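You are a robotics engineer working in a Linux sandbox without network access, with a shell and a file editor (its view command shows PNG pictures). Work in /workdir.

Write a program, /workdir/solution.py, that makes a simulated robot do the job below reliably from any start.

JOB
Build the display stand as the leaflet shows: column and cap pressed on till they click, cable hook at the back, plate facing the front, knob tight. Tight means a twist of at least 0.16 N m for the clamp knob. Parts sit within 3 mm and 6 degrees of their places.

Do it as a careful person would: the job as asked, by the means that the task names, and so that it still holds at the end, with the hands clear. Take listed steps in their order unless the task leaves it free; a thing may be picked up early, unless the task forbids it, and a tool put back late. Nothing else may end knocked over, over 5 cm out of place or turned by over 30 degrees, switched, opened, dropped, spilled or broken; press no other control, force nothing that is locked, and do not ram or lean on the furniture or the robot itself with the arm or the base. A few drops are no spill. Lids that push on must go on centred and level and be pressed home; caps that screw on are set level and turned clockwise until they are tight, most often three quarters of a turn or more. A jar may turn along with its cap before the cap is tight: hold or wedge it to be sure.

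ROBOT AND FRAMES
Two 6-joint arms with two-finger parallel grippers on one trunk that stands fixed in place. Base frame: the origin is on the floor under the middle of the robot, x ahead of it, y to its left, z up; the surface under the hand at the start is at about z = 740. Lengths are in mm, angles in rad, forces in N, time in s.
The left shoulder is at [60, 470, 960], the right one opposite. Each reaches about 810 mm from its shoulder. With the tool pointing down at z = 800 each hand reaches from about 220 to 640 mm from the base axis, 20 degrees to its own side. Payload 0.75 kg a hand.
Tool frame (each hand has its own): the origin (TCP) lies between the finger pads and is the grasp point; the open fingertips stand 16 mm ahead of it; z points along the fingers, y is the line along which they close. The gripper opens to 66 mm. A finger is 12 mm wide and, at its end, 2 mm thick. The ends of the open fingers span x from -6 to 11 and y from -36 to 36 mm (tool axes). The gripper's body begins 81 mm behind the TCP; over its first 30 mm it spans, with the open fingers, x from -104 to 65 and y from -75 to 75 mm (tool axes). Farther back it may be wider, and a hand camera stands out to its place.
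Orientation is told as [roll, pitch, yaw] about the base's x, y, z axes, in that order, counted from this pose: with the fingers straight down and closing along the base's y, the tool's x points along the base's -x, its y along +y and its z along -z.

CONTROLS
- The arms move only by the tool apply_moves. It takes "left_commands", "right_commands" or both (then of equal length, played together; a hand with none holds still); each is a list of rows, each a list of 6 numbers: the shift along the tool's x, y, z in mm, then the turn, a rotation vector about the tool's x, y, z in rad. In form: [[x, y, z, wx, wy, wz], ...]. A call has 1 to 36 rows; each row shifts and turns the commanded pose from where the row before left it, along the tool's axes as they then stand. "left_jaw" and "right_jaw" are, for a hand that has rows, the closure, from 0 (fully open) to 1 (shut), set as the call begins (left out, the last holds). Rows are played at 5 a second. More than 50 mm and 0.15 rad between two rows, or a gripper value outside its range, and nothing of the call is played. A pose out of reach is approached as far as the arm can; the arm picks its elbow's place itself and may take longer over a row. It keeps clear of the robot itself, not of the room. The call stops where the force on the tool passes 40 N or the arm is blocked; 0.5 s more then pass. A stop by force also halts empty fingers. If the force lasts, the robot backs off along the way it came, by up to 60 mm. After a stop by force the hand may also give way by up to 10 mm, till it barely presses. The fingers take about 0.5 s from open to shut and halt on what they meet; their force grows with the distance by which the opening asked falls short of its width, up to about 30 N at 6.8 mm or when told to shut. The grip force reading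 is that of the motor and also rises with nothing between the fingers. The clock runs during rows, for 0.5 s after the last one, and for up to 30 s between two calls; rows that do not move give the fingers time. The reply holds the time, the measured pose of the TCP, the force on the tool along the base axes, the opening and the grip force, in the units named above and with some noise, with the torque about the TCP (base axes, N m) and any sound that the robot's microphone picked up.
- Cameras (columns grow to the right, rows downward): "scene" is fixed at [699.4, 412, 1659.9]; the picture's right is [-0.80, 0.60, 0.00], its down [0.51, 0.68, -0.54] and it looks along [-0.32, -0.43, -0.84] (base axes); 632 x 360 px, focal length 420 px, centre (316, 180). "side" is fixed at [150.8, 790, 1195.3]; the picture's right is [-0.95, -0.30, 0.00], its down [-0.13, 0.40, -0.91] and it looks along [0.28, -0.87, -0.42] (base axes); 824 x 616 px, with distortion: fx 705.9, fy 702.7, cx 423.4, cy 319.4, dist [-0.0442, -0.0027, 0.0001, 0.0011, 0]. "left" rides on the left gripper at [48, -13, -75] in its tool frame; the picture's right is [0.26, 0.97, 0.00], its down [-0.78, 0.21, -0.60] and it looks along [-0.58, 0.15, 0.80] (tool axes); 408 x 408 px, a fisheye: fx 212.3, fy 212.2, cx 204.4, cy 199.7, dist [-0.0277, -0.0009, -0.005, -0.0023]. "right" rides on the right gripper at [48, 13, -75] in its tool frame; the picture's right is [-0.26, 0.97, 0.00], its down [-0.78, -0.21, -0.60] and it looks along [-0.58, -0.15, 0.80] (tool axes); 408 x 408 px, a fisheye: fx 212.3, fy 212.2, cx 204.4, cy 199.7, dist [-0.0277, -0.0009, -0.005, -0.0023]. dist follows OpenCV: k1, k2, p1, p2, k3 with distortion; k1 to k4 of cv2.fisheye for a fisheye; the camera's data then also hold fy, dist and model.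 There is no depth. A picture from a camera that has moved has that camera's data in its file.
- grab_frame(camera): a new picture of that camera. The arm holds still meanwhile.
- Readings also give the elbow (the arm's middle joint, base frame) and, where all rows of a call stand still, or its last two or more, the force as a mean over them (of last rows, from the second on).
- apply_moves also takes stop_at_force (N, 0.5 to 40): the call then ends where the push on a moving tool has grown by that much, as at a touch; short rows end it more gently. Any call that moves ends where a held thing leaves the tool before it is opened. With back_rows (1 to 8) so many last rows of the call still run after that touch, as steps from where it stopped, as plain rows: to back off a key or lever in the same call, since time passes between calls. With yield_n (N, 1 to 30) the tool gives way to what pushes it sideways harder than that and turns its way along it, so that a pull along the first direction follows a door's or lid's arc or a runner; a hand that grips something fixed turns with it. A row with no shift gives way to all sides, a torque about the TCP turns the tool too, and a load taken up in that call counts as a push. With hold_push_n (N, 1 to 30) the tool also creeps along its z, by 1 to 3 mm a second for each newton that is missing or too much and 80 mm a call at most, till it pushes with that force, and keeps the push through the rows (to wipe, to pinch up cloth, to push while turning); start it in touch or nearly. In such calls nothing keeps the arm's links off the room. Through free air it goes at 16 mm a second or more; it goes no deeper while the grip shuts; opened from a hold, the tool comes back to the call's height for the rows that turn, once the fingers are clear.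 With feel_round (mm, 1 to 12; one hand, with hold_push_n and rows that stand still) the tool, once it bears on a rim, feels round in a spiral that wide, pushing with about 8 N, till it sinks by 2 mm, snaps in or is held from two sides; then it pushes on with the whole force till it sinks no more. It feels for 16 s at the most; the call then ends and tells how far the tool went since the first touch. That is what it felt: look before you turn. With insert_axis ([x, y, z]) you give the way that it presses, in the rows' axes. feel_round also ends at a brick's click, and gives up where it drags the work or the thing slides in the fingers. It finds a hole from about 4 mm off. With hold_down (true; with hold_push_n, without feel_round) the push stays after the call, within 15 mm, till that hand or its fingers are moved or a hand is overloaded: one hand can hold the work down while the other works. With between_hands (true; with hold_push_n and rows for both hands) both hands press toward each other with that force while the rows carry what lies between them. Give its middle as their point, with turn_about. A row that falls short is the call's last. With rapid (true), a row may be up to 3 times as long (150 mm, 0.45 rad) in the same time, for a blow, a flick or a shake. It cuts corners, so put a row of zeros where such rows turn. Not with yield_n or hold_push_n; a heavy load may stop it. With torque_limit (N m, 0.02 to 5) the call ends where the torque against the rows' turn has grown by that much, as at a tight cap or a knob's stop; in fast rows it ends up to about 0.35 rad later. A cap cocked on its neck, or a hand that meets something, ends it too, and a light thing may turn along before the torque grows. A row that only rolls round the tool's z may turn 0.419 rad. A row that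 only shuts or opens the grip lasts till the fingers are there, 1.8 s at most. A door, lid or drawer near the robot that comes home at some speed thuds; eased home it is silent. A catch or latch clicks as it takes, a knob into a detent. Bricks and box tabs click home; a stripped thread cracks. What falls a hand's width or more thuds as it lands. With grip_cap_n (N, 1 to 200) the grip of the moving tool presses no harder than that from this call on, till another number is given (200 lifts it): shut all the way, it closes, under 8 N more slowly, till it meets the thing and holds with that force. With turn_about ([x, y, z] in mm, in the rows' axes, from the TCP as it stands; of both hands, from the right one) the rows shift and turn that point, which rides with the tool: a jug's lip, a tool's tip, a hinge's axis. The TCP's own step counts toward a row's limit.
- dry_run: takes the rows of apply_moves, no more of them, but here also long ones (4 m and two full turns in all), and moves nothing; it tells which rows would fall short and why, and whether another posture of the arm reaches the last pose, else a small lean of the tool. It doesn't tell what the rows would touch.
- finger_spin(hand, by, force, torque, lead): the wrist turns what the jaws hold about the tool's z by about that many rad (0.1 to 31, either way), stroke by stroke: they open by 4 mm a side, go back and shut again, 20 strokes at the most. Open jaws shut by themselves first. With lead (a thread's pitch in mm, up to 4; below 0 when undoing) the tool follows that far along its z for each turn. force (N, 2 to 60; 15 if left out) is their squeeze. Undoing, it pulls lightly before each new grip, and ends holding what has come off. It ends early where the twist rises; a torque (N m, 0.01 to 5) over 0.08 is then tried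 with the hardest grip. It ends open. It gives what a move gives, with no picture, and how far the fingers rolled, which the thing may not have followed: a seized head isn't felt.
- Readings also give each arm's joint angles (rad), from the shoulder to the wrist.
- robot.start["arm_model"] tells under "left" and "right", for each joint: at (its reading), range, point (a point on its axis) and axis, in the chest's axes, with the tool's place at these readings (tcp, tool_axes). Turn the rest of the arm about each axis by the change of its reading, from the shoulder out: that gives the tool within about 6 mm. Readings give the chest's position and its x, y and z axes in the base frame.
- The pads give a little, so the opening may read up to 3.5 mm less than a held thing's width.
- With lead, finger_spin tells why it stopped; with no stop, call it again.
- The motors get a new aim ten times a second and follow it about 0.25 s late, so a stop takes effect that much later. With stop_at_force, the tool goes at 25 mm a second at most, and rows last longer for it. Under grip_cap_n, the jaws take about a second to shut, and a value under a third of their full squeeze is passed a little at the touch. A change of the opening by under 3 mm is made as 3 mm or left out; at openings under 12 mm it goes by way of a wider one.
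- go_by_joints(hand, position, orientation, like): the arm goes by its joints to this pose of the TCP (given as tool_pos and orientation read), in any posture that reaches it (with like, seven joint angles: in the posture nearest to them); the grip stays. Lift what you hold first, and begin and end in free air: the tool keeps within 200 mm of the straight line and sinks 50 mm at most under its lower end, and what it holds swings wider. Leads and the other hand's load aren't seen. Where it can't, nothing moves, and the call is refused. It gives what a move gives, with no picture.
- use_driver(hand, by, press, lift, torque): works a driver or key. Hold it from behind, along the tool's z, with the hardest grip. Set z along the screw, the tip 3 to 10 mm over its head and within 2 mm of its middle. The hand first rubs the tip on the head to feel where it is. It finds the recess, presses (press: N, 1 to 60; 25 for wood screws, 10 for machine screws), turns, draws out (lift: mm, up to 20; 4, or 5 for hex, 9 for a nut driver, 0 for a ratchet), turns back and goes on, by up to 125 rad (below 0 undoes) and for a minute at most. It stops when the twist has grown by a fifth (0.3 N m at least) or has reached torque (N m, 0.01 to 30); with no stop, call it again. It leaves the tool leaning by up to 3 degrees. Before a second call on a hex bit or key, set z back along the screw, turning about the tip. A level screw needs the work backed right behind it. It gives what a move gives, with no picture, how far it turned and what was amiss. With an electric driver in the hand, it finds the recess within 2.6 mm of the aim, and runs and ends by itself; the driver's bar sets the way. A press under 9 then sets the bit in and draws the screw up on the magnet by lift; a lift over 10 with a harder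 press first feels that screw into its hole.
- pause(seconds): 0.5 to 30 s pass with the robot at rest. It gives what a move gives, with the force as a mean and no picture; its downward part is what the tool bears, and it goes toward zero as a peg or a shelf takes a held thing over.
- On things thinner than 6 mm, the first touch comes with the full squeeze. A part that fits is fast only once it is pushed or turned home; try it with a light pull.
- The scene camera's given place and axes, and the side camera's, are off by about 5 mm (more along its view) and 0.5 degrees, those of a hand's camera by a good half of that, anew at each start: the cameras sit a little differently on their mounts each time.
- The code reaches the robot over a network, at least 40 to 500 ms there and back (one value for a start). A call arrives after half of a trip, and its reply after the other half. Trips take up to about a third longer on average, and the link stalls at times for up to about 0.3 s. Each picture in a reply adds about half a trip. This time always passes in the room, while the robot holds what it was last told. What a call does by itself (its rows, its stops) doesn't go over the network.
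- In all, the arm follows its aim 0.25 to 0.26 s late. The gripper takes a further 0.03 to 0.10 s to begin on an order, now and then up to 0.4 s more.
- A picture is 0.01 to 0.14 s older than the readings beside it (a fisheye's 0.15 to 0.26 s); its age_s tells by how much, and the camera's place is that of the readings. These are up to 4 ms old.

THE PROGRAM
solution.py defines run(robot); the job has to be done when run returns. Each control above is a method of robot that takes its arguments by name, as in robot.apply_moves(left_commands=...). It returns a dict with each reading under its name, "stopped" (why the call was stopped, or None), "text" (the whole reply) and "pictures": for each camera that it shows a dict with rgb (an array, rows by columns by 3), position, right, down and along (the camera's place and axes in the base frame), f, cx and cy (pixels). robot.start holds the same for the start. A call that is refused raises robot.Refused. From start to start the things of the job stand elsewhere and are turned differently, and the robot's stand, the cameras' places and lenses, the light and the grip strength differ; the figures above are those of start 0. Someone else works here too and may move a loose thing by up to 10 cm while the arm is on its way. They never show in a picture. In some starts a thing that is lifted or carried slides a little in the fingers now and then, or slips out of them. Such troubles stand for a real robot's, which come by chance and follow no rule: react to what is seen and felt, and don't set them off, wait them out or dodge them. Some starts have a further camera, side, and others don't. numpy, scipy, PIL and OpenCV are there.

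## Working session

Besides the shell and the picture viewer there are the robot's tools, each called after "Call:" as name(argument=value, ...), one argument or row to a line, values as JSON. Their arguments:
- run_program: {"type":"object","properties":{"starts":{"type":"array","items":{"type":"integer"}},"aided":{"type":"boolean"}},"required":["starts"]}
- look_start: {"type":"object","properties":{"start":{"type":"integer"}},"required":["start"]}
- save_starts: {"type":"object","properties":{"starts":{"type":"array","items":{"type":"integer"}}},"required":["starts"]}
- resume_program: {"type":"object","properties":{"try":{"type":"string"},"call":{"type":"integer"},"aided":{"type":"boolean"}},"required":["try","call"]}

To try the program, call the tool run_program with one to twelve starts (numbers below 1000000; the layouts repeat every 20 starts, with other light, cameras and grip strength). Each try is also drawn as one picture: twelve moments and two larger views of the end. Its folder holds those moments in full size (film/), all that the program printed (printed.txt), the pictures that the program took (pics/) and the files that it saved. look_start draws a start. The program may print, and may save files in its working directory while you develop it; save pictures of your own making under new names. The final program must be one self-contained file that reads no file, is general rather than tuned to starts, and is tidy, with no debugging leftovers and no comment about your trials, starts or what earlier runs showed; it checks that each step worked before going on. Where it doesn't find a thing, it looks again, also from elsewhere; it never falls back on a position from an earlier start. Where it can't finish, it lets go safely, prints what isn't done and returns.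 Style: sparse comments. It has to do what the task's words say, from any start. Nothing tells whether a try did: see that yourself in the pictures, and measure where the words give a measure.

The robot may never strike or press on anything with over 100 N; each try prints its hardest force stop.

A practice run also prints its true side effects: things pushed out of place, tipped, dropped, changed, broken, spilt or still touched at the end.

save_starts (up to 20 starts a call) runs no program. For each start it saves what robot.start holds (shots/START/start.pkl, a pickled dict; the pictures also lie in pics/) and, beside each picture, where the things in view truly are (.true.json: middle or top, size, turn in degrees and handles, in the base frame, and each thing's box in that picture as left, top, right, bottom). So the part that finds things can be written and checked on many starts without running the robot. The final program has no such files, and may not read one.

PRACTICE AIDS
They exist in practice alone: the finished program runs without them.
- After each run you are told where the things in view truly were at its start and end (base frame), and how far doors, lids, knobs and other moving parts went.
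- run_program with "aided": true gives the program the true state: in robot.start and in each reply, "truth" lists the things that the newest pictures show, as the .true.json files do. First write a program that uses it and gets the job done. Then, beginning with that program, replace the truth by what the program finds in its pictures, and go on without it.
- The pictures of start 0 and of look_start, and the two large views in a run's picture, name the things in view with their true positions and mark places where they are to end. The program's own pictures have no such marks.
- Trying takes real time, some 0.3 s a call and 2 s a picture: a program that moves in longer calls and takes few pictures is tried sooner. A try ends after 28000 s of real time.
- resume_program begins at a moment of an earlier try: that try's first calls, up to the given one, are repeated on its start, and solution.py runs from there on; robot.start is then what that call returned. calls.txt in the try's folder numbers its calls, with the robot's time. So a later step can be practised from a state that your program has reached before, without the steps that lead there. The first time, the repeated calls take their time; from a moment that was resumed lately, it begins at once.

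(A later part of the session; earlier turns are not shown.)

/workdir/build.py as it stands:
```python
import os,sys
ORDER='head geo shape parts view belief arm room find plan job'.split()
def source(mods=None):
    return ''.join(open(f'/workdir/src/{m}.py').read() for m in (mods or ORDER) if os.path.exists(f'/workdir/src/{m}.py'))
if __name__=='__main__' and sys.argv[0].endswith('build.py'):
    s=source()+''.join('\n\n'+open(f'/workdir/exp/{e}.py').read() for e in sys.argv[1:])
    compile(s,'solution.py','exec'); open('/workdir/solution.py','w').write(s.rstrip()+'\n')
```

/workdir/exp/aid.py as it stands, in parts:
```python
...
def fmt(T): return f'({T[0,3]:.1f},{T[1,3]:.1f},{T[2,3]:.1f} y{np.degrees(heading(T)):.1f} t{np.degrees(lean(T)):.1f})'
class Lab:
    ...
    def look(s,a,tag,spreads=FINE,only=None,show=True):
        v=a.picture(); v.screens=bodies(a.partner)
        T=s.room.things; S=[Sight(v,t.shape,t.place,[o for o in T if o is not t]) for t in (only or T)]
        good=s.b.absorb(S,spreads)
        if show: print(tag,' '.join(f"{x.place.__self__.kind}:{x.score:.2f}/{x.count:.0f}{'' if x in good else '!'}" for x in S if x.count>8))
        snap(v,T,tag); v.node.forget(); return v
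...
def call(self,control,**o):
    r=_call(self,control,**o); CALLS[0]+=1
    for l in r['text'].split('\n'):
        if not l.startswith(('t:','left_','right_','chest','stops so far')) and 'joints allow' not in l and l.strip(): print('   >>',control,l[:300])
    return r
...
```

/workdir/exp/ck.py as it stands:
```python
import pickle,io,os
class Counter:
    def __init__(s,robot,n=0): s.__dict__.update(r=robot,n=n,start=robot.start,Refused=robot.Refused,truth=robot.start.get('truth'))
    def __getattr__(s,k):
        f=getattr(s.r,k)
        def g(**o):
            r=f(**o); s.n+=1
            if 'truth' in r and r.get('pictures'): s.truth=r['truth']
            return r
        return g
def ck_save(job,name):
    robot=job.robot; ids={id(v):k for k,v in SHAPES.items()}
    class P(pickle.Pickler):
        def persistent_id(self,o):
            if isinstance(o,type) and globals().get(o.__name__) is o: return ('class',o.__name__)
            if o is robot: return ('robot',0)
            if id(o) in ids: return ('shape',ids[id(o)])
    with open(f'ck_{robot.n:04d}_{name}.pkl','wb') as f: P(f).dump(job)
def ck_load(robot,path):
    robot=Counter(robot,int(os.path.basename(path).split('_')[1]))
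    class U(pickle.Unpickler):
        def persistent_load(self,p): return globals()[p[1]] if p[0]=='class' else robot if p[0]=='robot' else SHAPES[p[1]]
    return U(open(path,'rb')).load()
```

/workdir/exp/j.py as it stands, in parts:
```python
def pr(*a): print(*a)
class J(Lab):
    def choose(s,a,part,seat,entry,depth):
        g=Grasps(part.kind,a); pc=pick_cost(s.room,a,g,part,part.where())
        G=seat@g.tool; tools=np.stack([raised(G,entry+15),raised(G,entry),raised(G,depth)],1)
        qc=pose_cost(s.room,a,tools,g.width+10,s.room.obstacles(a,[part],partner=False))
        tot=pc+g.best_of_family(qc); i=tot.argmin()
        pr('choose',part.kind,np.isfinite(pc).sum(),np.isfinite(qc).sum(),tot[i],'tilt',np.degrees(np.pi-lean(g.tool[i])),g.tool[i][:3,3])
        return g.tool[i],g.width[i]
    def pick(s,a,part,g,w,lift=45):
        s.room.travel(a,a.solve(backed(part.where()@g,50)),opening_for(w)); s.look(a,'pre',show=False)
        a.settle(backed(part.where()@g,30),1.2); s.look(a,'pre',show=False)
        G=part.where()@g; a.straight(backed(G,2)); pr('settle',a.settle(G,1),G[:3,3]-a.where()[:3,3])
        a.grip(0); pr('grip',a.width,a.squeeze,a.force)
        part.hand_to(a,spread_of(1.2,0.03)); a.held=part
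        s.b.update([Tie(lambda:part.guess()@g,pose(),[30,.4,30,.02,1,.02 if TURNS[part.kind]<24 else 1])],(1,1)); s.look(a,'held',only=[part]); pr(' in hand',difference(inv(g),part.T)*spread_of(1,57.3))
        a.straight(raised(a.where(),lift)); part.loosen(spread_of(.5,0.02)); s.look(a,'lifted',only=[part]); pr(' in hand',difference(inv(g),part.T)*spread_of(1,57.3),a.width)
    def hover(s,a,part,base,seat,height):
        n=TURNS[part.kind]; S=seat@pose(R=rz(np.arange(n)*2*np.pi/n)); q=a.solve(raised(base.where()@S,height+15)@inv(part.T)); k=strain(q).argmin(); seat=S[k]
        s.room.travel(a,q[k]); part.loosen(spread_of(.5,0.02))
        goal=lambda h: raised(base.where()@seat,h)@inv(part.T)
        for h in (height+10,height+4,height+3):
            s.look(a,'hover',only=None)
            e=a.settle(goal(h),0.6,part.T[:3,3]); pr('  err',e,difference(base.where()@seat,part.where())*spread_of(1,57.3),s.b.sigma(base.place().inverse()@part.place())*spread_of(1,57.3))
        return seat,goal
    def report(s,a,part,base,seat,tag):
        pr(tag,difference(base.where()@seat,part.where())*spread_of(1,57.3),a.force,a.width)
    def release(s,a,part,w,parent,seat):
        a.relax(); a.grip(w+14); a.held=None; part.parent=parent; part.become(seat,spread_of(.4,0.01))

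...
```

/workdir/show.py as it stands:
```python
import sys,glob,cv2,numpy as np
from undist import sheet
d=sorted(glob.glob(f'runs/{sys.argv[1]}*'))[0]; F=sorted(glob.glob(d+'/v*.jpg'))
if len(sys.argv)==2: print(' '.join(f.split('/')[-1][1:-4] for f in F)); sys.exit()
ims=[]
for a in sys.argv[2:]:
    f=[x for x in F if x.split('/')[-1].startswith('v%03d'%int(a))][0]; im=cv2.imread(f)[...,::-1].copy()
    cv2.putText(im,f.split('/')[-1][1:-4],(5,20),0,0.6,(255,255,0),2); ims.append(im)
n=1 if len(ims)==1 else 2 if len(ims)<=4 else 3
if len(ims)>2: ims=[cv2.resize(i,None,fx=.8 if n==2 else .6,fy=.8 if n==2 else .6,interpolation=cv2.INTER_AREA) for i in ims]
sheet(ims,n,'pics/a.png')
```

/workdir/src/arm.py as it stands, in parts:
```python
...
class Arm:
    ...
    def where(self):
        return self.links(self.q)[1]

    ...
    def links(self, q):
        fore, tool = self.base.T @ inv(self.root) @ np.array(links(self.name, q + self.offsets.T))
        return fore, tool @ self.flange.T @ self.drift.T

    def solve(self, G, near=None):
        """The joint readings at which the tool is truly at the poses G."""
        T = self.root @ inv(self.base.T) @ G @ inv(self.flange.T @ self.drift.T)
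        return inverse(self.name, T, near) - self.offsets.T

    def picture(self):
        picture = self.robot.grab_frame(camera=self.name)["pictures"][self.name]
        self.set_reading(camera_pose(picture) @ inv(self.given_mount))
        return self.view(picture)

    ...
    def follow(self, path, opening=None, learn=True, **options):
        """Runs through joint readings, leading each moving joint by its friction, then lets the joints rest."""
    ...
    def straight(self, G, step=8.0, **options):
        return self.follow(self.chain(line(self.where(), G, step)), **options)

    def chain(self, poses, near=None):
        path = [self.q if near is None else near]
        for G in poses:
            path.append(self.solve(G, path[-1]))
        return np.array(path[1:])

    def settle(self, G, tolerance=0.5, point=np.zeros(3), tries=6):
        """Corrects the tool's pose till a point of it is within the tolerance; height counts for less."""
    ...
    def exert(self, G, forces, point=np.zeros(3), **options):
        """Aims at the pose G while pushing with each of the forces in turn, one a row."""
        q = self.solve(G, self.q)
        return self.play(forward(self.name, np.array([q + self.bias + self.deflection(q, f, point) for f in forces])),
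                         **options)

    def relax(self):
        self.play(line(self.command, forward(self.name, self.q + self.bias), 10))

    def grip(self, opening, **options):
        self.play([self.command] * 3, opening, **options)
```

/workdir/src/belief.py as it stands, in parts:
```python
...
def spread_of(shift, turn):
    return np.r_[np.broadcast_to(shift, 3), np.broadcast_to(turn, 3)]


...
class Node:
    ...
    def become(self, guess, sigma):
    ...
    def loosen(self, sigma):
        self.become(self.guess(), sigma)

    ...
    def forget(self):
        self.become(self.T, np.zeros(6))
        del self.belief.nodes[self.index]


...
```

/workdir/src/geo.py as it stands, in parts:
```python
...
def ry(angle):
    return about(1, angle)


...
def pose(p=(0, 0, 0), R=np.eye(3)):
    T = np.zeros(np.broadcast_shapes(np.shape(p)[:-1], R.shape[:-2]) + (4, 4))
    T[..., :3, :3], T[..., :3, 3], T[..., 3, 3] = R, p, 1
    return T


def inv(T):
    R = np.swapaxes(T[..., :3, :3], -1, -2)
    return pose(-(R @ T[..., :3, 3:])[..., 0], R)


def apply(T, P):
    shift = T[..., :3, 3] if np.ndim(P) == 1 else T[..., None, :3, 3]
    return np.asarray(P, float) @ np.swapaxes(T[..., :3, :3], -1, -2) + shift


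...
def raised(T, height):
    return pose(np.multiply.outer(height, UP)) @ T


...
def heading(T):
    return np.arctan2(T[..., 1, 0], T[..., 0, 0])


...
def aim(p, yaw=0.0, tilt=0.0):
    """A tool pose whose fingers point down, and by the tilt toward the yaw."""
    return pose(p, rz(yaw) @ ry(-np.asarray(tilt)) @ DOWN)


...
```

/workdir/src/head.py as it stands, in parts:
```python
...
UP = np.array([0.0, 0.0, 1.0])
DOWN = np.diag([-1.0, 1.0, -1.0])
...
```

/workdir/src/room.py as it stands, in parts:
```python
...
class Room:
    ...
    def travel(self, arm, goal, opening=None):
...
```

```bash
cd /workdir
cat > exp/e12.py <<'EOF'
def feel(s,a,push,r):
    x=a.call('apply_moves',**{a.name+'_commands':[[0]*6]*2},hold_push_n=push,feel_round=r,insert_axis=list(a.where()[:3,:3].T@-UP)); a.command=a.reading
    return x
def run(robot):
    s=ck_load(robot,'/workdir/runs/013_start0/ck_0374_hover.pkl'); a=R=s.R; L=s.L; t=s.t; p=t['plate']; arm=t['arm']; foot=t['foot']; seat=pose([70,0,39.2]); top=39.8
    feel(s,a,4,3); s.report(a,p,arm,seat,'felt'); s.look(a,'felt')
    s.release(a,p,26,arm,seat); a.straight(raised(a.where(),60)); p.loosen([0,0,2,0,0,.1]); s.look(a,'done'); pr(fmt(p.T)); ck_save(s,'plate')
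    s.room.travel(R,R.solve(aim([330,-300,1050],0,0))); a=L; p=t['cap']; seat=pose([0,0,208])
    g,w=s.choose(a,p,foot.where()@seat,6,0); s.pick(a,p,g,w); seat,goal=s.hover(a,p,foot,seat,6); ck_save(s,'caphover')
    feel(s,a,4,3); s.report(a,p,foot,seat,'felt'); s.look(a,'felt')
    for f in (5,10,15,20):
        G=a.where(); a.exert(G,[-UP*f]*3,p.T[:3,3]); s.report(a,p,foot,seat,f'press{f}')
        if 'heard' in a.reply['text']: break
    s.release(a,p,w,foot,seat); a.straight(raised(a.where(),60)); p.loosen([0,0,3,0,0,0]); s.look(a,'done'); pr(fmt(p.T)); ck_save(s,'cap')
    s.room.travel(L,L.solve(aim([330,300,1050],0,0))); a=R; p=t['knob']
    seat=pose([70,0,65.4]); g,w=s.choose(a,p,arm.where()@seat,14,0); s.pick(a,p,g,w); seat,goal=s.hover(a,p,arm,seat,13.6); ck_save(s,'knobhover')
    feel(s,a,4,3); s.report(a,p,arm,seat,'felt'); s.look(a,'knob'); ck_save(s,'knobon')
EOF
python3 build.py util aid ck j e12
```

```text
(no output)
```

Call:
resume_program(
  try="013_start0",
  call=374,
)

```text
start 0: the program ran to its end; ended at 765 s after 99 calls; force stops 0; side effects: ms knob is still touched; picture: runs/015_start0/film.png
truly, at the start (base frame, mm): display stand foot middle [402.0, -68.0, 776.0], turned -7.0 degrees; column boot middle [535.0, 130.0, 758.0], turned -90.0 degrees; cable clip middle [433.0, 117.0, 755.0], turned -69.0 degrees; height spacer middle [416.0, 352.0, 757.0], turned 164.0 degrees; height spacer middle [306.0, 333.0, 757.0], turned -41.0 degrees; stand arm middle [398.0, -435.0, 779.0], turned -146.0 degrees; swivel washer middle [535.0, -325.0, 758.0], turned -90.0 degrees; mounting plate middle [512.0, -230.0, 799.0], turned -90.0 degrees; stand column middle [540.0, 230.0, 848.0], turned -90.0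 degrees; clamp knob middle [437.0, -308.0, 756.0], turned 61.0 degrees; column cap middle [356.0, 153.0, 757.0], turned 5.0 degrees; cream parts board middle [445.0, -40.0, 774.0], turned -90.0 degrees; display stand leaflet middle [715.0, -40.0, 873.0], turned -90.0 degrees
truly, at the end (base frame, mm): display stand foot middle [402.0, -68.0, 776.0], turned -7.0 degrees; column boot middle [409.0, -13.0, 772.0], turned 174.0 degrees; cable clip middle [411.0, 1.0, 789.0], turned -6.0 degrees; height spacer middle [409.0, -13.0, 813.0], turned -6.0 degrees; height spacer middle [409.0, -13.0, 848.0], turned 174.0 degrees; stand arm middle [407.0, -43.0, 905.0], turned -6.0 degrees; swivel washer middle [403.0, -83.0, 902.0], turned -58.0 degrees; mounting plate middle [401.0, -101.0, 917.0], turned -5.0 degrees; stand column middle [409.0, -13.0, 862.0], turned 174.0 degrees; clamp knob middle [402.0, -84.0, 947.0], turned 77.0 degrees; column cap middle [409.0, -13.0, 963.0], turned -5.0 degrees; cream parts board middle [445.0, -40.0, 774.0], turned -90.0 degrees; display stand leaflet middle [715.0, -40.0, 873.0], turned -90.0 degrees
11.24  0.62 -0.37 -0.04] [0.49 0.41 0.45 0.53 0.47 0.48]
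   >> apply_moves the left tool went since the first touch: [-1.9, 2.7, -5.5]
   >> apply_moves stopped in row 2 (left hand): it sank and bears again, or is held from two sides; the commanded pose is now the measured one
felt [-0.41  0.15  0.14  1.08 -1.11  0.46] [-0.12  1.06  5.61] 36.0
felt foot:0.92/103 boot:0.74/50 clip:0.72/82 spacer:0.58/57 spacer:0.45/37 arm:0.53/214 plate:0.76/65 column:0.88/108 cap:0.63/74 board:0.94/196
press5 [-0.16  0.13 -0.5   1.45 -1.44  0.69] [ 3.54 -3.74  7.98] 36.0
press10 [-0.18  0.06 -0.69  1.71 -1.62  0.71] [ 2.21 -2.02 12.47] 36.0
press15 [ 0.04  0.45 -0.96  1.81 -1.79  0.77] [ 2.32 -0.69 19.88] 36.0
   >> apply_moves heard: snap
press20 [ 0.    0.18 -2.85  1.8  -1.9   0.91] [ 1.73  0.08 26.11] 36.2
done foot:0.92/95 boot:0.75/36 clip:0.71/47 spacer:0.63/50 spacer:0.44/34 arm:0.52/106 plate:0.55/167 column:0.70/64 cap:0.61/86 board:0.94/264
(0.0,0.0,206.0 y0.4 t0.1)
choose knob 22 22 0.047413461641115505 tilt 0.0 [ 1.5  2.6 22. ]
settle 1.5009944366520533 [ 0.6  -0.85 -2.16]
grip 28.8 30.1 [-0.4  -0.51 -0.07]
held knob:0.59/88
 in hand [ 0.5   0.56 -2.01 -0.47 -0.09  0.14]
lifted knob:0.71/88
 in hand [ 0.51  0.74 -2.14 -0.6   0.09  0.15] 28.8
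hover foot:0.78/107 boot:0.66/29 clip:0.64/29 spacer:0.43/31 spacer:0.31/10! arm:0.57/125 washer:0.57/32 plate:0.36/403 knob:0.74/87 board:0.94/329
  err 2.8329445543016836 [ 1.52 -2.03 23.22 -0.57 -0.47 -0.26] [0.5  0.5  0.75 0.93 0.95 2.42]
hover foot:0.88/76 boot:0.68/29 clip:0.65/29 spacer:0.46/36 spacer:0.53/18 arm:0.58/121 washer:0.57/34 plate:0.36/397 column:0.72/17 knob:0.74/89 cap:0.66/17 board:0.93/315
  err 1.3412305297363198 [ 1.02 -0.53 17.21 -0.36 -0.48 -0.29] [0.43 0.44 0.65 0.76 0.78 2.42]
hover foot:0.90/115 boot:0.69/30 clip:0.66/46 spacer:0.45/38 spacer:0.49/18 arm:0.61/117 washer:0.49/35 plate:0.37/394 column:0.73/21 knob:0.74/89 cap:0.64/20 board:0.93/304
  err 1.8584268655092986 [-0.54 -1.56 17.06 -0.31 -0.58 -0.  ] [0.4  0.41 0.59 0.66 0.67 2.42]
   >> apply_moves the right tool went since the first touch: [-0.6, -1.4, -4.8]
   >> apply_moves stopped in row 2 (right hand): it sank and bears again, or is held from two sides; the commanded pose is now the measured one
felt [ 0.63 -0.63  7.89 -0.05  0.26 -0.49] [0.38 0.05 5.59] 28.8
knob foot:0.89/114 boot:0.68/30 clip:0.63/46 spacer:0.43/34 spacer:0.36/15 arm:0.56/105 washer:0.50/34 plate:0.25/384! column:0.78/41 knob:0.75/88 cap:0.61/22 board:0.93/295
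```

```bash
cd /workdir && head -12 runs/015*/printed.txt; ls runs/015*/ck*; python3 show.py 015; python3 show.py 015 2 11 18 19
```

```text
   >> apply_moves the right tool went since the first touch: [-1.5, -2.9, -22.3]
   >> apply_moves stopped in row 2 (right hand): it sank and bears again, or is held from two sides; the commanded pose is now the measured one
felt [ 0.91 -0.51 16.82  0.54  0.13  0.03] [0.38 0.21 3.57] 25.4
felt foot:0.93/227 boot:0.65/16 clip:0.62/13 arm:0.65/96 washer:0.56/26 plate:0.68/249 column:0.76/211 board:0.92/181
done foot:0.91/139 boot:0.67/16 clip:0.54/12 spacer:0.44/13 spacer:0.35/19 arm:0.58/123 washer:0.46/16 plate:0.42/279 column:0.68/119 board:0.93/308
(70.2,0.1,36.2 y0.6 t0.1)
choose cap 39 16 0.4631216569249644 tilt 22.5 [-1.06  0.   22.39]
settle 0.3916387485550375 [-0.35 -0.17  0.03]
grip 36.0 29.7 [ 0.31 -0.33 -0.2 ]
held cap:0.77/74
 in hand [-0.58 -0.13 -0.19 -0.38 -0.02 -0.49]
lifted cap:0.62/83
runs/015_start0/ck_0380_plate.pkl
runs/015_start0/ck_0418_caphover.pkl
runs/015_start0/ck_0428_cap.pkl
runs/015_start0/ck_0471_knobhover.pkl
runs/015_start0/ck_0473_knobon.pkl
001_felt 002_done 003_pre 004_pre 005_held 006_lifted 007_hover 008_hover 009_hover 010_felt 011_done 012_pre 013_pre 014_held 015_lifted 016_hover 017_hover 018_hover 019_knob
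```

View /workdir/pics/a.png

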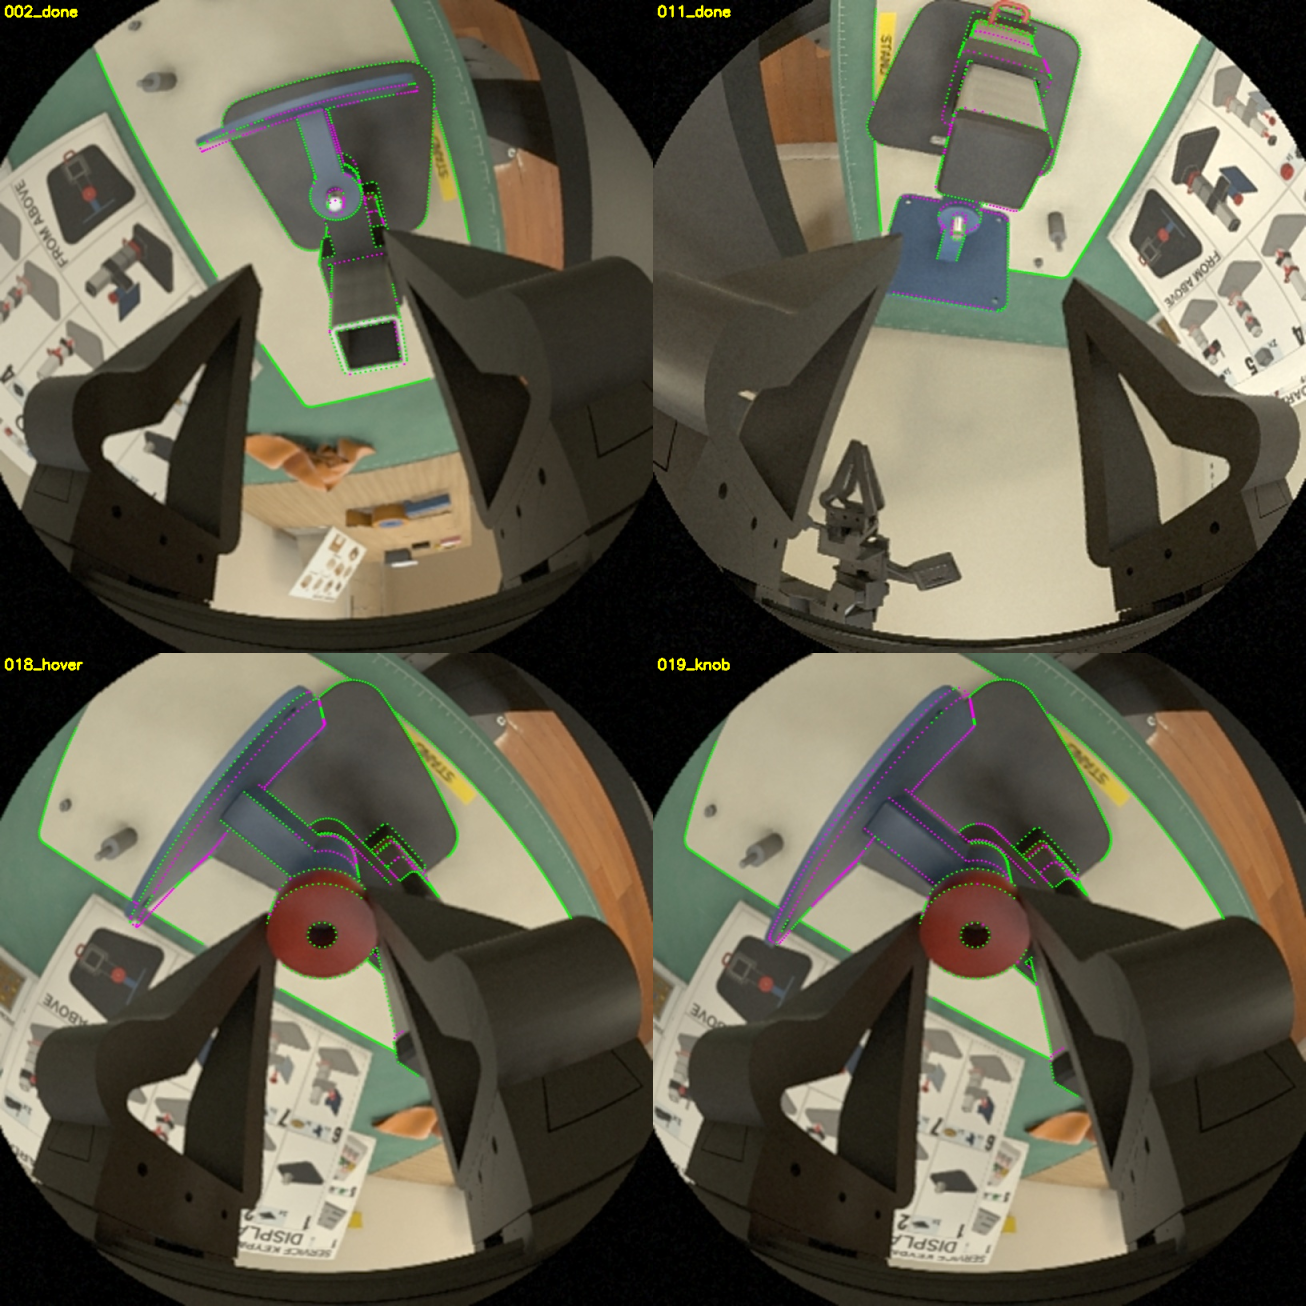

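```bash
cd /workdir && cat > exp/e13.py <<'EOF'
def tr(s,*names):
    for x in s.robot.truth or []:
        if any(n in x['name'] for n in names): pr('   true',{k:v for k,v in x.items() if k not in('box','size','boxes')})
def run(robot):
    s=ck_load(robot,'/workdir/runs/015_start0/ck_0473_knobon.pkl'); a=R=s.R; L=s.L; t=s.t; p=t['knob']; arm=t['arm']; foot=t['foot']; seat=pose([70,0,65.4])
    pl=t['plate']; pl.become(pose([70,0,39.2],ry(0.05)),spread_of(1,.03))
    for i in range(7):
        r=a.call('finger_spin',hand='right',by=6.28,force=15.,torque=0.25,lead=2.); a.command=a.reading; s.report(a,p,arm,seat,f"spun {r['t']}"); pr(r['right_moment'],a.angles); v=a.picture(); v.node.forget(); tr(s,'knob','plate')
        if 'stop' in r['text'].lower().replace('stops so far','') and i>1 and 'twist' in r['text']: break
EOF
python3 build.py util aid ck j e13
```

```text
(no output)
```

Call:
resume_program(
  try="015_start0",
  call=473,
  aided=true,
)

```text
start 0: the program ran to its end; ended at 1189 s after 14 calls; force stops 0; side effects: none; picture: runs/016_start0/film.png
truly, at the start (base frame, mm): display stand foot middle [402.0, -68.0, 776.0], turned -7.0 degrees; column boot middle [535.0, 130.0, 758.0], turned -90.0 degrees; cable clip middle [433.0, 117.0, 755.0], turned -69.0 degrees; height spacer middle [416.0, 352.0, 757.0], turned 164.0 degrees; height spacer middle [306.0, 333.0, 757.0], turned -41.0 degrees; stand arm middle [398.0, -435.0, 779.0], turned -146.0 degrees; swivel washer middle [535.0, -325.0, 758.0], turned -90.0 degrees; mounting plate middle [512.0, -230.0, 799.0], turned -90.0 degrees; stand column middle [540.0, 230.0, 848.0], turned -90.0 degrees; clamp knob middle [437.0, -308.0, 756.0], turned 61.0 degrees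; column cap middle [356.0, 153.0, 757.0], turned 5.0 degrees; cream parts board middle [445.0, -40.0, 774.0], turned -90.0 degrees; display stand leaflet middle [715.0, -40.0, 873.0], turned -90.0 degrees
truly, at the end (base frame, mm): display stand foot middle [384.0, -55.0, 776.0], turned 7.0 degrees; column boot middle [378.0, 1.0, 772.0], turned -172.0 degrees; cable clip middle [376.0, 14.0, 789.0], turned 8.0 degrees; height spacer middle [378.0, 0.0, 813.0], turned 8.0 degrees; height spacer middle [377.0, 0.0, 848.0], turned -172.0 degrees; stand arm middle [382.0, -30.0, 905.0], turned 8.0 degrees; swivel washer middle [388.0, -70.0, 902.0], turned -65.0 degrees; mounting plate middle [390.0, -88.0, 916.0], turned 8.0 degrees; stand column middle [378.0, 0.0, 862.0], turned -172.0 degrees; clamp knob middle [388.0, -71.0, 940.0], turned -148.0 degrees; column cap middle [378.0, 0.0, 963.0], turned 9.0 degrees; cream parts board middle [445.0, -40.0, 774.0], turned -90.0 degrees; display stand leaflet middle [715.0, -40.0, 873.0], turned -90.0 degrees
ue {'name': 'clamp knob', 'centre': [401.0, -85.0, 944.0], 'yaw': -160.0, 'tilt': 2, 'foot_top_z': [935.0, 954.0]}
   >> finger_spin fingers rolled: 6.283
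   >> finger_spin strokes: 3
spun 911.1 [  4.88   1.49   0.73  -1.08   0.26 -58.48] [2.42 2.44 0.67] 66.0
[0.02, -0.04, 0.0] [0.83 0.56 1.1  0.04 1.45 2.51]
   true {'name': 'mounting plate', 'centre': [401.0, -102.0, 916.0], 'yaw': -2.0, 'tilt': 5, 'foot_top_z': [867.0, 965.0]}
   true {'name': 'clamp knob', 'centre': [401.0, -85.0, 943.0], 'yaw': -161.0, 'tilt': 2, 'foot_top_z': [934.0, 952.0]}
   >> finger_spin fingers rolled: 5.376
   >> finger_spin strokes: 5
spun 1005.6 [ -2.27   1.45 -16.09  -1.69  -0.53 -89.95] [-0.67 -0.77  0.87] 66.0
[0.07, -0.01, 0.05] [0.84 0.59 1.09 0.05 1.43 3.06]
   true {'name': 'mounting plate', 'centre': [383.0, -84.0, 917.0], 'yaw': -90.0, 'tilt': 4, 'foot_top_z': [867.0, 966.0]}
   true {'name': 'clamp knob', 'centre': [401.0, -85.0, 942.0], 'yaw': -149.0, 'tilt': 2, 'foot_top_z': [933.0, 951.0]}
   >> finger_spin fingers rolled: 1.501
   >> finger_spin strokes: 3
spun 1067.2 [ -1.1    1.04 -33.79  -1.94  -1.18 -74.94] [0.14 0.42 1.11] 65.5
[-0.03, 0.01, 0.07] [0.83 0.61 1.12 0.06 1.4  2.79]
   true {'name': 'mounting plate', 'centre': [393.0, -99.0, 916.0], 'yaw': -29.0, 'tilt': 5, 'foot_top_z': [868.0, 965.0]}
   true {'name': 'clamp knob', 'centre': [401.0, -85.0, 942.0], 'yaw': 138.0, 'tilt': 2, 'foot_top_z': [932.0, 951.0]}
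   >> finger_spin fingers rolled: 4.59
   >> finger_spin strokes: 5
   >> finger_spin stopped: the grip shut on nothing
spun 1135.5 [  6.47   3.82 -21.79  -2.53  -1.35 -17.11] [-0.22 -0.75  3.39] 13.9
[0.02, -0.05, 0.08] [0.82 0.61 1.09 0.04 1.45 1.77]
   true {'name': 'mounting plate', 'centre': [399.0, -83.0, 917.0], 'yaw': 38.0, 'tilt': 4, 'foot_top_z': [869.0, 966.0]}
   true {'name': 'clamp knob', 'centre': [388.0, -70.0, 941.0], 'yaw': -106.0, 'tilt': 1, 'foot_top_z': [932.0, 950.0]}
   >> finger_spin stopped: the force on the tool changed by as much as was asked; the commanded pose is now the measured one
   >> finger_spin fingers rolled: 0.14
   >> finger_spin strokes: 1
spun 1188.8 [  9.17   4.67  10.91  -1.93  -2.19 -74.14] [-4.6 -4.6 -1.8] 66.0
[0.01, -0.05, 0.02] [0.81 0.58 1.03 0.05 1.54 2.76]
   true {'name': 'mounting plate', 'centre': [390.0, -88.0, 916.0], 'yaw': 8.0, 'tilt': 5, 'foot_top_z': [867.0, 965.0]}
   true {'name': 'clamp knob', 'centre': [388.0, -71.0, 940.0], 'yaw': -148.0, 'tilt': 2, 'foot_top_z': [931.0, 950.0]}
```

```bash
cd /workdir && cat runs/016*/printed.txt | cut -c1-200 | head -24; cat runs/016*/calls.txt | tail -16
```

```text
   >> finger_spin fingers rolled: 4.136
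   >> finger_spin strokes: 5
spun 833.3 [ -1.04   0.94   5.4   -1.04   0.49 -59.98] [-1.2  -0.9  -0.53] 66.0
[0.0, -0.07, 0.02] [0.84 0.57 1.07 0.04 1.47 2.54]
   true {'name': 'mounting plate', 'centre': [401.0, -102.0, 916.0], 'yaw': -4.0, 'tilt': 5, 'foot_top_z': [868.0, 965.0]}
   true {'name': 'clamp knob', 'centre': [402.0, -85.0, 946.0], 'yaw': -159.0, 'tilt': 2, 'foot_top_z': [936.0, 955.0]}
   >> finger_spin fingers rolled: 6.283
   >> finger_spin strokes: 4
spun 870.0 [  0.34  -0.07  -2.38  -0.87   0.38 -59.51] [ 0.32  0.06 -0.14] 45.1
[0.03, -0.07, 0.04] [0.84 0.56 1.1  0.04 1.45 2.53]
   true {'name': 'mounting plate', 'centre': [400.0, -101.0, 916.0], 'yaw': -6.0, 'tilt': 5, 'foot_top_z': [868.0, 965.0]}
   true {'name': 'clamp knob', 'centre': [401.0, -85.0, 944.0], 'yaw': -160.0, 'tilt': 2, 'foot_top_z': [935.0, 954.0]}
   >> finger_spin fingers rolled: 6.283
   >> finger_spin strokes: 3
spun 911.1 [  4.88   1.49   0.73  -1.08   0.26 -58.48] [2.42 2.44 0.67] 66.0
[0.02, -0.04, 0.0] [0.83 0.56 1.1  0.04 1.45 2.51]
   true {'name': 'mounting plate', 'centre': [401.0, -102.0, 916.0], 'yaw': -2.0, 'tilt': 5, 'foot_top_z': [867.0, 965.0]}
   true {'name': 'clamp knob', 'centre': [401.0, -85.0, 943.0], 'yaw': -161.0, 'tilt': 2, 'foot_top_z': [934.0, 952.0]}
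   >> finger_spin fingers rolled: 5.376
   >> finger_spin strokes: 5
spun 1005.6 [ -2.27   1.45 -16.09  -1.69  -0.53 -89.95] [-0.67 -0.77  0.87] 66.0
[0.07, -0.01, 0.05] [0.84 0.59 1.09 0.05 1.43 3.06]
   true {'name': 'mounting plate', 'centre': [383.0, -84.0, 917.0], 'yaw': -90.0, 'tilt': 4, 'foot_top_z': [867.0, 966.0]}
   true {'name': 'clamp knob', 'centre': [401.0, -85.0, 942.0], 'yaw': -149.0, 'tilt': 2, 'foot_top_z': [933.0, 951.0]}
472 764.4 s apply_moves
473 764.6 s grab_frame
474 833.3 s finger_spin
475 833.4 s grab_frame
476 870.0 s finger_spin
477 870.2 s grab_frame
478 911.1 s finger_spin
479 911.2 s grab_frame
480 1005.6 s finger_spin
481 1005.7 s grab_frame
482 1067.2 s finger_spin
483 1067.4 s grab_frame
484 1135.5 s finger_spin
485 1135.7 s grab_frame
486 1188.8 s finger_spin
487 1188.9 s grab_frame
```

View /workdir/runs/016_start0/film.png

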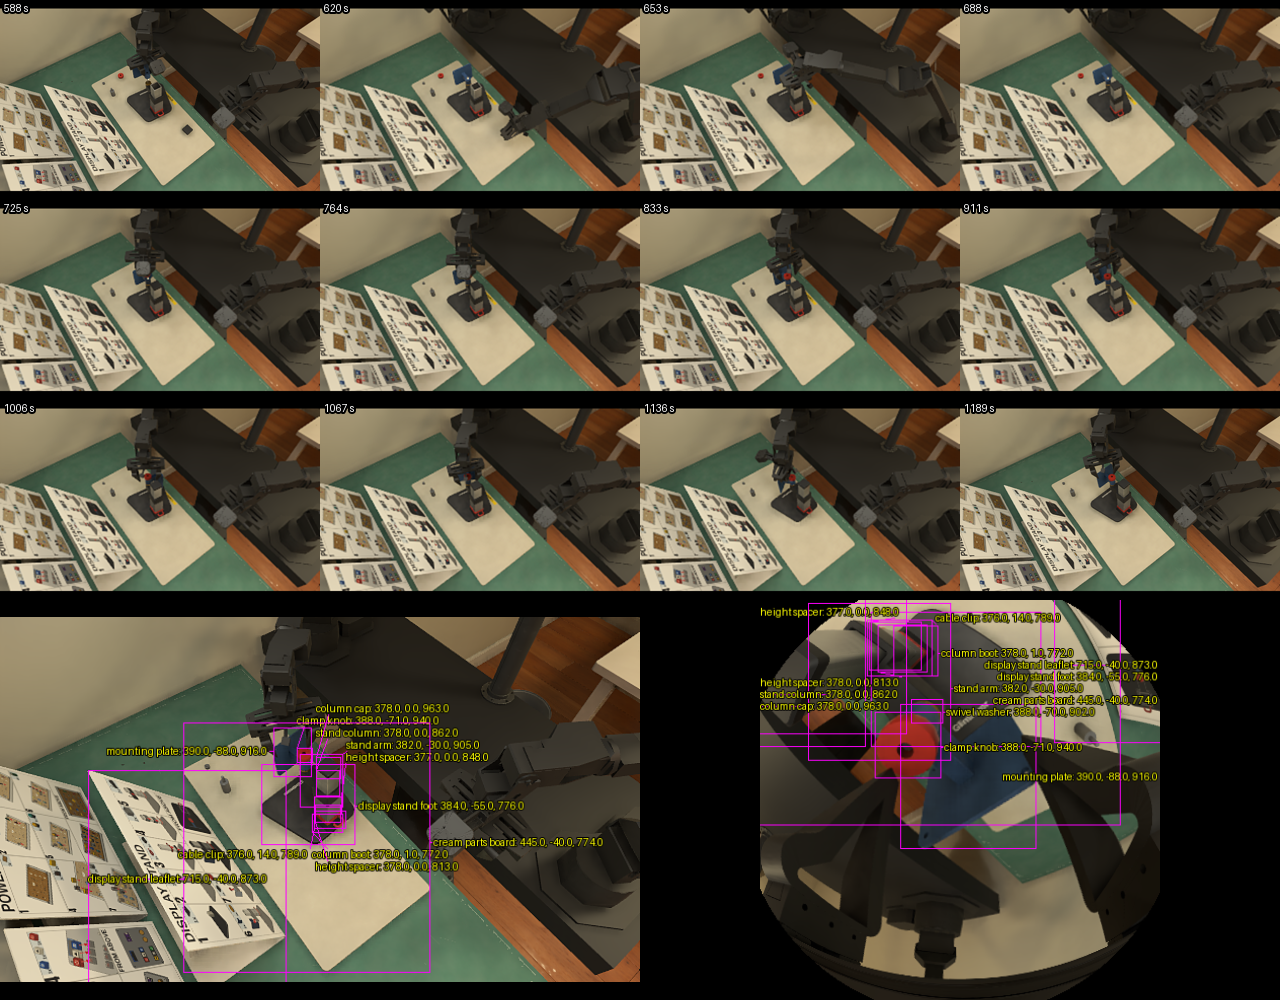

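```bash
cd /workdir
cat > exp/e14.py <<'EOF'
def tr(s,*names):
    pr('   true',[(x['name'][-5:],x['centre'],x['yaw'],x['tilt']) for x in s.robot.truth or [] if any(n in x['name'] for n in names)])
def run(robot):
    s=ck_load(robot,'/workdir/runs/015_start0/ck_0473_knobon.pkl'); a=R=s.R; L=s.L; t=s.t; p=t['knob']; arm=t['arm']; foot=t['foot']; seat=pose([70,0,65.4])
    pl=t['plate']; pl.become(pose([70,0,39.2],ry(0.05)),spread_of(1,.03))
    def stroke(end,grip,**o):
        q=a.q; n=int(abs(end-q[5])/0.14)+1
        A=arm.where()@seat; h=(inv(A)@a.where())[2,3]
        out=[]
        for i,th in enumerate(np.linspace(q[5],end,n+1)[1:]):
            T=a.links(np.r_[q[:5],th])[1]
            G=aim(apply(A,[0,0,H[0]]),heading(T@DOWN),0)@pose([-off[0],-off[1],-10])
            out.append(G)
        return a.follow(a.chain(out),learn=False,**o)
    H=[12+7.9]; off=p.T[:3,3].copy()
    stroke(2.4,0,torque_limit=0.25); tr(s,'knob','plate')
    off=-a.flange.T[:3,3]; pr('off',off)
    for i in range(10):
        a.grip(40); pr(a.width); stroke(-2.4,40); H[0]-=0.95; a.settle(aim(apply(arm.where()@seat,[0,0,H[0]]),heading(a.where()@DOWN),0)@pose([-off[0],-off[1],-10]),0.8)
        a.grip(0); w=a.width
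        for end in (-1.2,0,1.2,2.4):
            st=stroke(end,0,torque_limit=0.25); pr(' ',i,end,a.angles[5],a.reply['right_moment'],a.force,w,a.width)
            if st: break
        v=a.picture(); v.node.forget(); tr(s,'knob','plate','foot')
        if st: break
        if i==4: ck_save(s,'almost')
    for k in range(6):
        stroke(a.q[5]+0.14,0); pr(' more',a.angles[5],a.reply['right_moment'],a.force,a.width); v=a.picture(); v.node.forget(); tr(s,'knob','plate','foot')
    a.relax(); a.grip(40); a.straight(raised(a.where(),60)); v=a.picture(); v.node.forget(); tr(s,'knob','plate','foot')
EOF
python3 build.py util aid ck j e14
```

```text
(no output)
```

Call:
resume_program(
  try="015_start0",
  call=473,
  aided=true,
)

```text
start 0: the program crashed; ended at 765 s after 0 calls; force stops 0; side effects: ms knob is still touched; picture: runs/017_start0/film.png
truly, at the start (base frame, mm): display stand foot middle [402.0, -68.0, 776.0], turned -7.0 degrees; column boot middle [535.0, 130.0, 758.0], turned -90.0 degrees; cable clip middle [433.0, 117.0, 755.0], turned -69.0 degrees; height spacer middle [416.0, 352.0, 757.0], turned 164.0 degrees; height spacer middle [306.0, 333.0, 757.0], turned -41.0 degrees; stand arm middle [398.0, -435.0, 779.0], turned -146.0 degrees; swivel washer middle [535.0, -325.0, 758.0], turned -90.0 degrees; mounting plate middle [512.0, -230.0, 799.0], turned -90.0 degrees; stand column middle [540.0, 230.0, 848.0], turned -90.0 degrees; clamp knob middle [437.0, -308.0, 756.0], turned 61.0 degrees; column cap middle [356.0, 153.0, 757.0], turned 5.0 degrees; cream parts board middle [445.0, -40.0, 774.0], turned -90.0 degrees; display stand leaflet middle [715.0, -40.0, 873.0], turned -90.0 degrees
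truly, at the end (base frame, mm): display stand foot middle [402.0, -68.0, 776.0], turned -7.0 degrees; column boot middle [409.0, -13.0, 772.0], turned 174.0 degrees; cable clip middle [411.0, 1.0, 789.0], turned -6.0 degrees; height spacer middle [409.0, -13.0, 813.0], turned -6.0 degrees; height spacer middle [409.0, -13.0, 848.0], turned 174.0 degrees; stand arm middle [407.0, -43.0, 905.0], turned -6.0 degrees; swivel washer middle [403.0, -83.0, 902.0], turned -58.0 degrees; mounting plate middle [401.0, -101.0, 917.0], turned -5.0 degrees; stand column middle [409.0, -13.0, 862.0], turned 174.0 degrees; clamp knob middle [402.0, -84.0, 947.0], turned 77.0 degrees; column cap middle [409.0, -13.0, 963.0], turned -5.0 degrees; cream parts board middle [445.0, -40.0, 774.0], turned -90.0 degrees; display stand leaflet middle [715.0, -40.0, 873.0], turned -90.0 degrees
Traceback (most recent call last):
  File "solution.py", line 1242, in run
    stroke(2.4,0,torque_limit=0.25); tr(s,'knob','plate')
    ~~~~~~^^^^^^^^^^^^^^^^^^^^^^^^^
  File "solution.py", line 1238, in stroke
    G=aim(apply(A,[0,0,H[0]]),heading(T@DOWN),0)@pose([-off[0],-off[1],-10])
                                      ~^~~~~
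ValueError: matmul: Input operand 1 has a mismatch in its core dimension 0, with gufunc signature (n?,k),(k,m?)->(n?,m?) (size 3 is different from 4)
```

```bash
cd /workdir; cut -c1-190 runs/017*/printed.txt
```

```text
Traceback (most recent call last):
  File "solution.py", line 1242, in run
    stroke(2.4,0,torque_limit=0.25); tr(s,'knob','plate')
    ~~~~~~^^^^^^^^^^^^^^^^^^^^^^^^^
  File "solution.py", line 1238, in stroke
    G=aim(apply(A,[0,0,H[0]]),heading(T@DOWN),0)@pose([-off[0],-off[1],-10])
                                      ~^~~~~
ValueError: matmul: Input operand 1 has a mismatch in its core dimension 0, with gufunc signature (n?,k),(k,m?)->(n?,m?) (size 3 is different from 4)
```

```bash
cd /workdir && sed -i 's/heading(T@DOWN)/heading(T@pose(R=DOWN))/; s/heading(a.where()@DOWN)/heading(a.where()@pose(R=DOWN))/' exp/e14.py && python3 build.py util aid ck j e14
```

```text
(no output)
```

Call:
resume_program(
  try="015_start0",
  call=473,
  aided=true,
)

```text
start 0: the program ran to its end; ended at 1011 s after 119 calls; force stops 0; side effects: none; picture: runs/018_start0/film.png
truly, at the start (base frame, mm): display stand foot middle [402.0, -68.0, 776.0], turned -7.0 degrees; column boot middle [535.0, 130.0, 758.0], turned -90.0 degrees; cable clip middle [433.0, 117.0, 755.0], turned -69.0 degrees; height spacer middle [416.0, 352.0, 757.0], turned 164.0 degrees; height spacer middle [306.0, 333.0, 757.0], turned -41.0 degrees; stand arm middle [398.0, -435.0, 779.0], turned -146.0 degrees; swivel washer middle [535.0, -325.0, 758.0], turned -90.0 degrees; mounting plate middle [512.0, -230.0, 799.0], turned -90.0 degrees; stand column middle [540.0, 230.0, 848.0], turned -90.0 degrees; clamp knob middle [437.0,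 -308.0, 756.0], turned 61.0 degrees; column cap middle [356.0, 153.0, 757.0], turned 5.0 degrees; cream parts board middle [445.0, -40.0, 774.0], turned -90.0 degrees; display stand leaflet middle [715.0, -40.0, 873.0], turned -90.0 degrees
truly, at the end (base frame, mm): display stand foot middle [402.0, -67.0, 776.0], turned -7.0 degrees; column boot middle [409.0, -13.0, 772.0], turned 174.0 degrees; cable clip middle [411.0, 0.0, 789.0], turned -6.0 degrees; height spacer middle [409.0, -14.0, 813.0], turned -6.0 degrees; height spacer middle [410.0, -13.0, 848.0], turned 174.0 degrees; stand arm middle [406.0, -43.0, 905.0], turned -6.0 degrees; swivel washer middle [402.0, -83.0, 902.0], turned -64.0 degrees; mounting plate middle [396.0, -100.0, 916.0], turned -19.0 degrees; stand column middle [409.0, -13.0, 862.0], turned 174.0 degrees; clamp knob middle [401.0, -85.0, 939.0], turned 79.0 degrees; column cap middle [409.0, -13.0, 963.0], turned -5.0 degrees; cream parts board middle [445.0, -40.0, 774.0], turned -90.0 degrees; display stand leaflet middle [715.0, -40.0, 873.0], turned -90.0 degrees
, (' knob', [400.0, -83.0, 943.0], 22.0, 0)]
39.8
  5 -1.2 -1.203 [0.0, 0.07, 0.09] [-1.4 -1.6  0.8] 28.8 28.8
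  5 0 -0.003 [0.01, 0.1, 0.01] [-0.1  0.5 -0.3] 28.8 28.8
  5 1.2 1.196 [0.2, 0.06, 0.05] [ 1.4  1.4 -1. ] 28.8 28.8
  5 2.4 2.393 [0.11, 0.04, 0.07] [3.6 5.3 0.2] 28.8 28.8
   true [(' foot', [402.0, -68.0, 776.0], -7.0, 0), ('plate', [397.0, -100.0, 919.0], -13.0, 3), (' knob', [400.0, -83.0, 942.0], 112.0, 0)]
39.8
  6 -1.2 -1.208 [-0.03, 0.06, 0.06] [-1.5 -2.9  0.2] 29.0 29.0
  6 0 -0.005 [0.1, 0.12, 0.06] [-1.5 -2.2 -0.9] 29.0 28.8
  6 1.2 1.197 [0.23, 0.11, 0.08] [-3.  -3.7  1.4] 29.0 28.8
  6 2.4 2.396 [-0.01, 0.02, -0.03] [-0.6  0.8  0.1] 29.0 28.8
   true [(' foot', [402.0, -68.0, 776.0], -7.0, 0), ('plate', [396.0, -99.0, 919.0], -16.0, 2), (' knob', [400.0, -83.0, 941.0], -158.0, 0)]
39.8
  7 -1.2 -1.203 [-0.03, 0.12, 0.02] [ 1.3 -0.2  0.4] 29.0 29.0
   >> apply_moves stopped in row 8 (right hand): the torque grew by the amount asked; the commanded pose is now the measured one
  7 0 -0.216 [0.08, -0.04, -0.15] [ 0.3 -0.2 -0.7] 29.0 28.6
   true [(' foot', [402.0, -68.0, 776.0], -7.0, 0), ('plate', [397.0, -99.0, 918.0], -18.0, 2), (' knob', [401.0, -83.0, 940.0], 84.0, 0)]
 more -0.093 [-0.07, 0.11, 0.32] [0.9 0.6 2.1] 28.6
   true [(' foot', [402.0, -68.0, 776.0], -7.0, 0), ('plate', [394.0, -99.0, 918.0], -20.0, 1), (' knob', [400.0, -83.0, 940.0], 77.0, 0)]
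 more 0.016 [-0.11, 0.06, 0.57] [0.6 0.9 2.9] 29.0
   true [(' foot', [402.0, -68.0, 776.0], -7.0, 0), ('plate', [394.0, -99.0, 918.0], -21.0, 1), (' knob', [399.0, -82.0, 940.0], 77.0, 0)]
 more 0.124 [0.07, -0.02, 0.58] [-3.5 -5.   0.3] 29.8
   true [(' foot', [402.0, -68.0, 776.0], -7.0, 0), ('plate', [394.0, -99.0, 919.0], -21.0, 1), (' knob', [399.0, -82.0, 941.0], 77.0, 0)]
 more 0.236 [0.01, 0.0, 0.51] [-4.6 -6.1  0.3] 30.2
   true [(' foot', [402.0, -68.0, 776.0], -7.0, 0), ('plate', [394.0, -99.0, 919.0], -21.0, 1), (' knob', [399.0, -82.0, 941.0], 77.0, 0)]
 more 0.358 [0.05, 0.15, 0.11] [-5.  -5.9 -1. ] 29.0
   true [(' foot', [402.0, -68.0, 776.0], -7.0, 0), ('plate', [397.0, -99.0, 919.0], -19.0, 1), (' knob', [402.0, -82.0, 941.0], 79.0, 0)]
 more 0.473 [0.03, 0.0, 0.32] [-4.9 -5.9  1.2] 28.1
   true [(' foot', [402.0, -67.0, 776.0], -7.0, 0), ('plate', [398.0, -99.0, 919.0], -19.0, 1), (' knob', [403.0, -82.0, 941.0], 79.0, 1)]
   true [(' foot', [402.0, -67.0, 776.0], -7.0, 0), ('plate', [396.0, -100.0, 916.0], -19.0, 3), (' knob', [401.0, -85.0, 939.0], 79.0, 2)]
```

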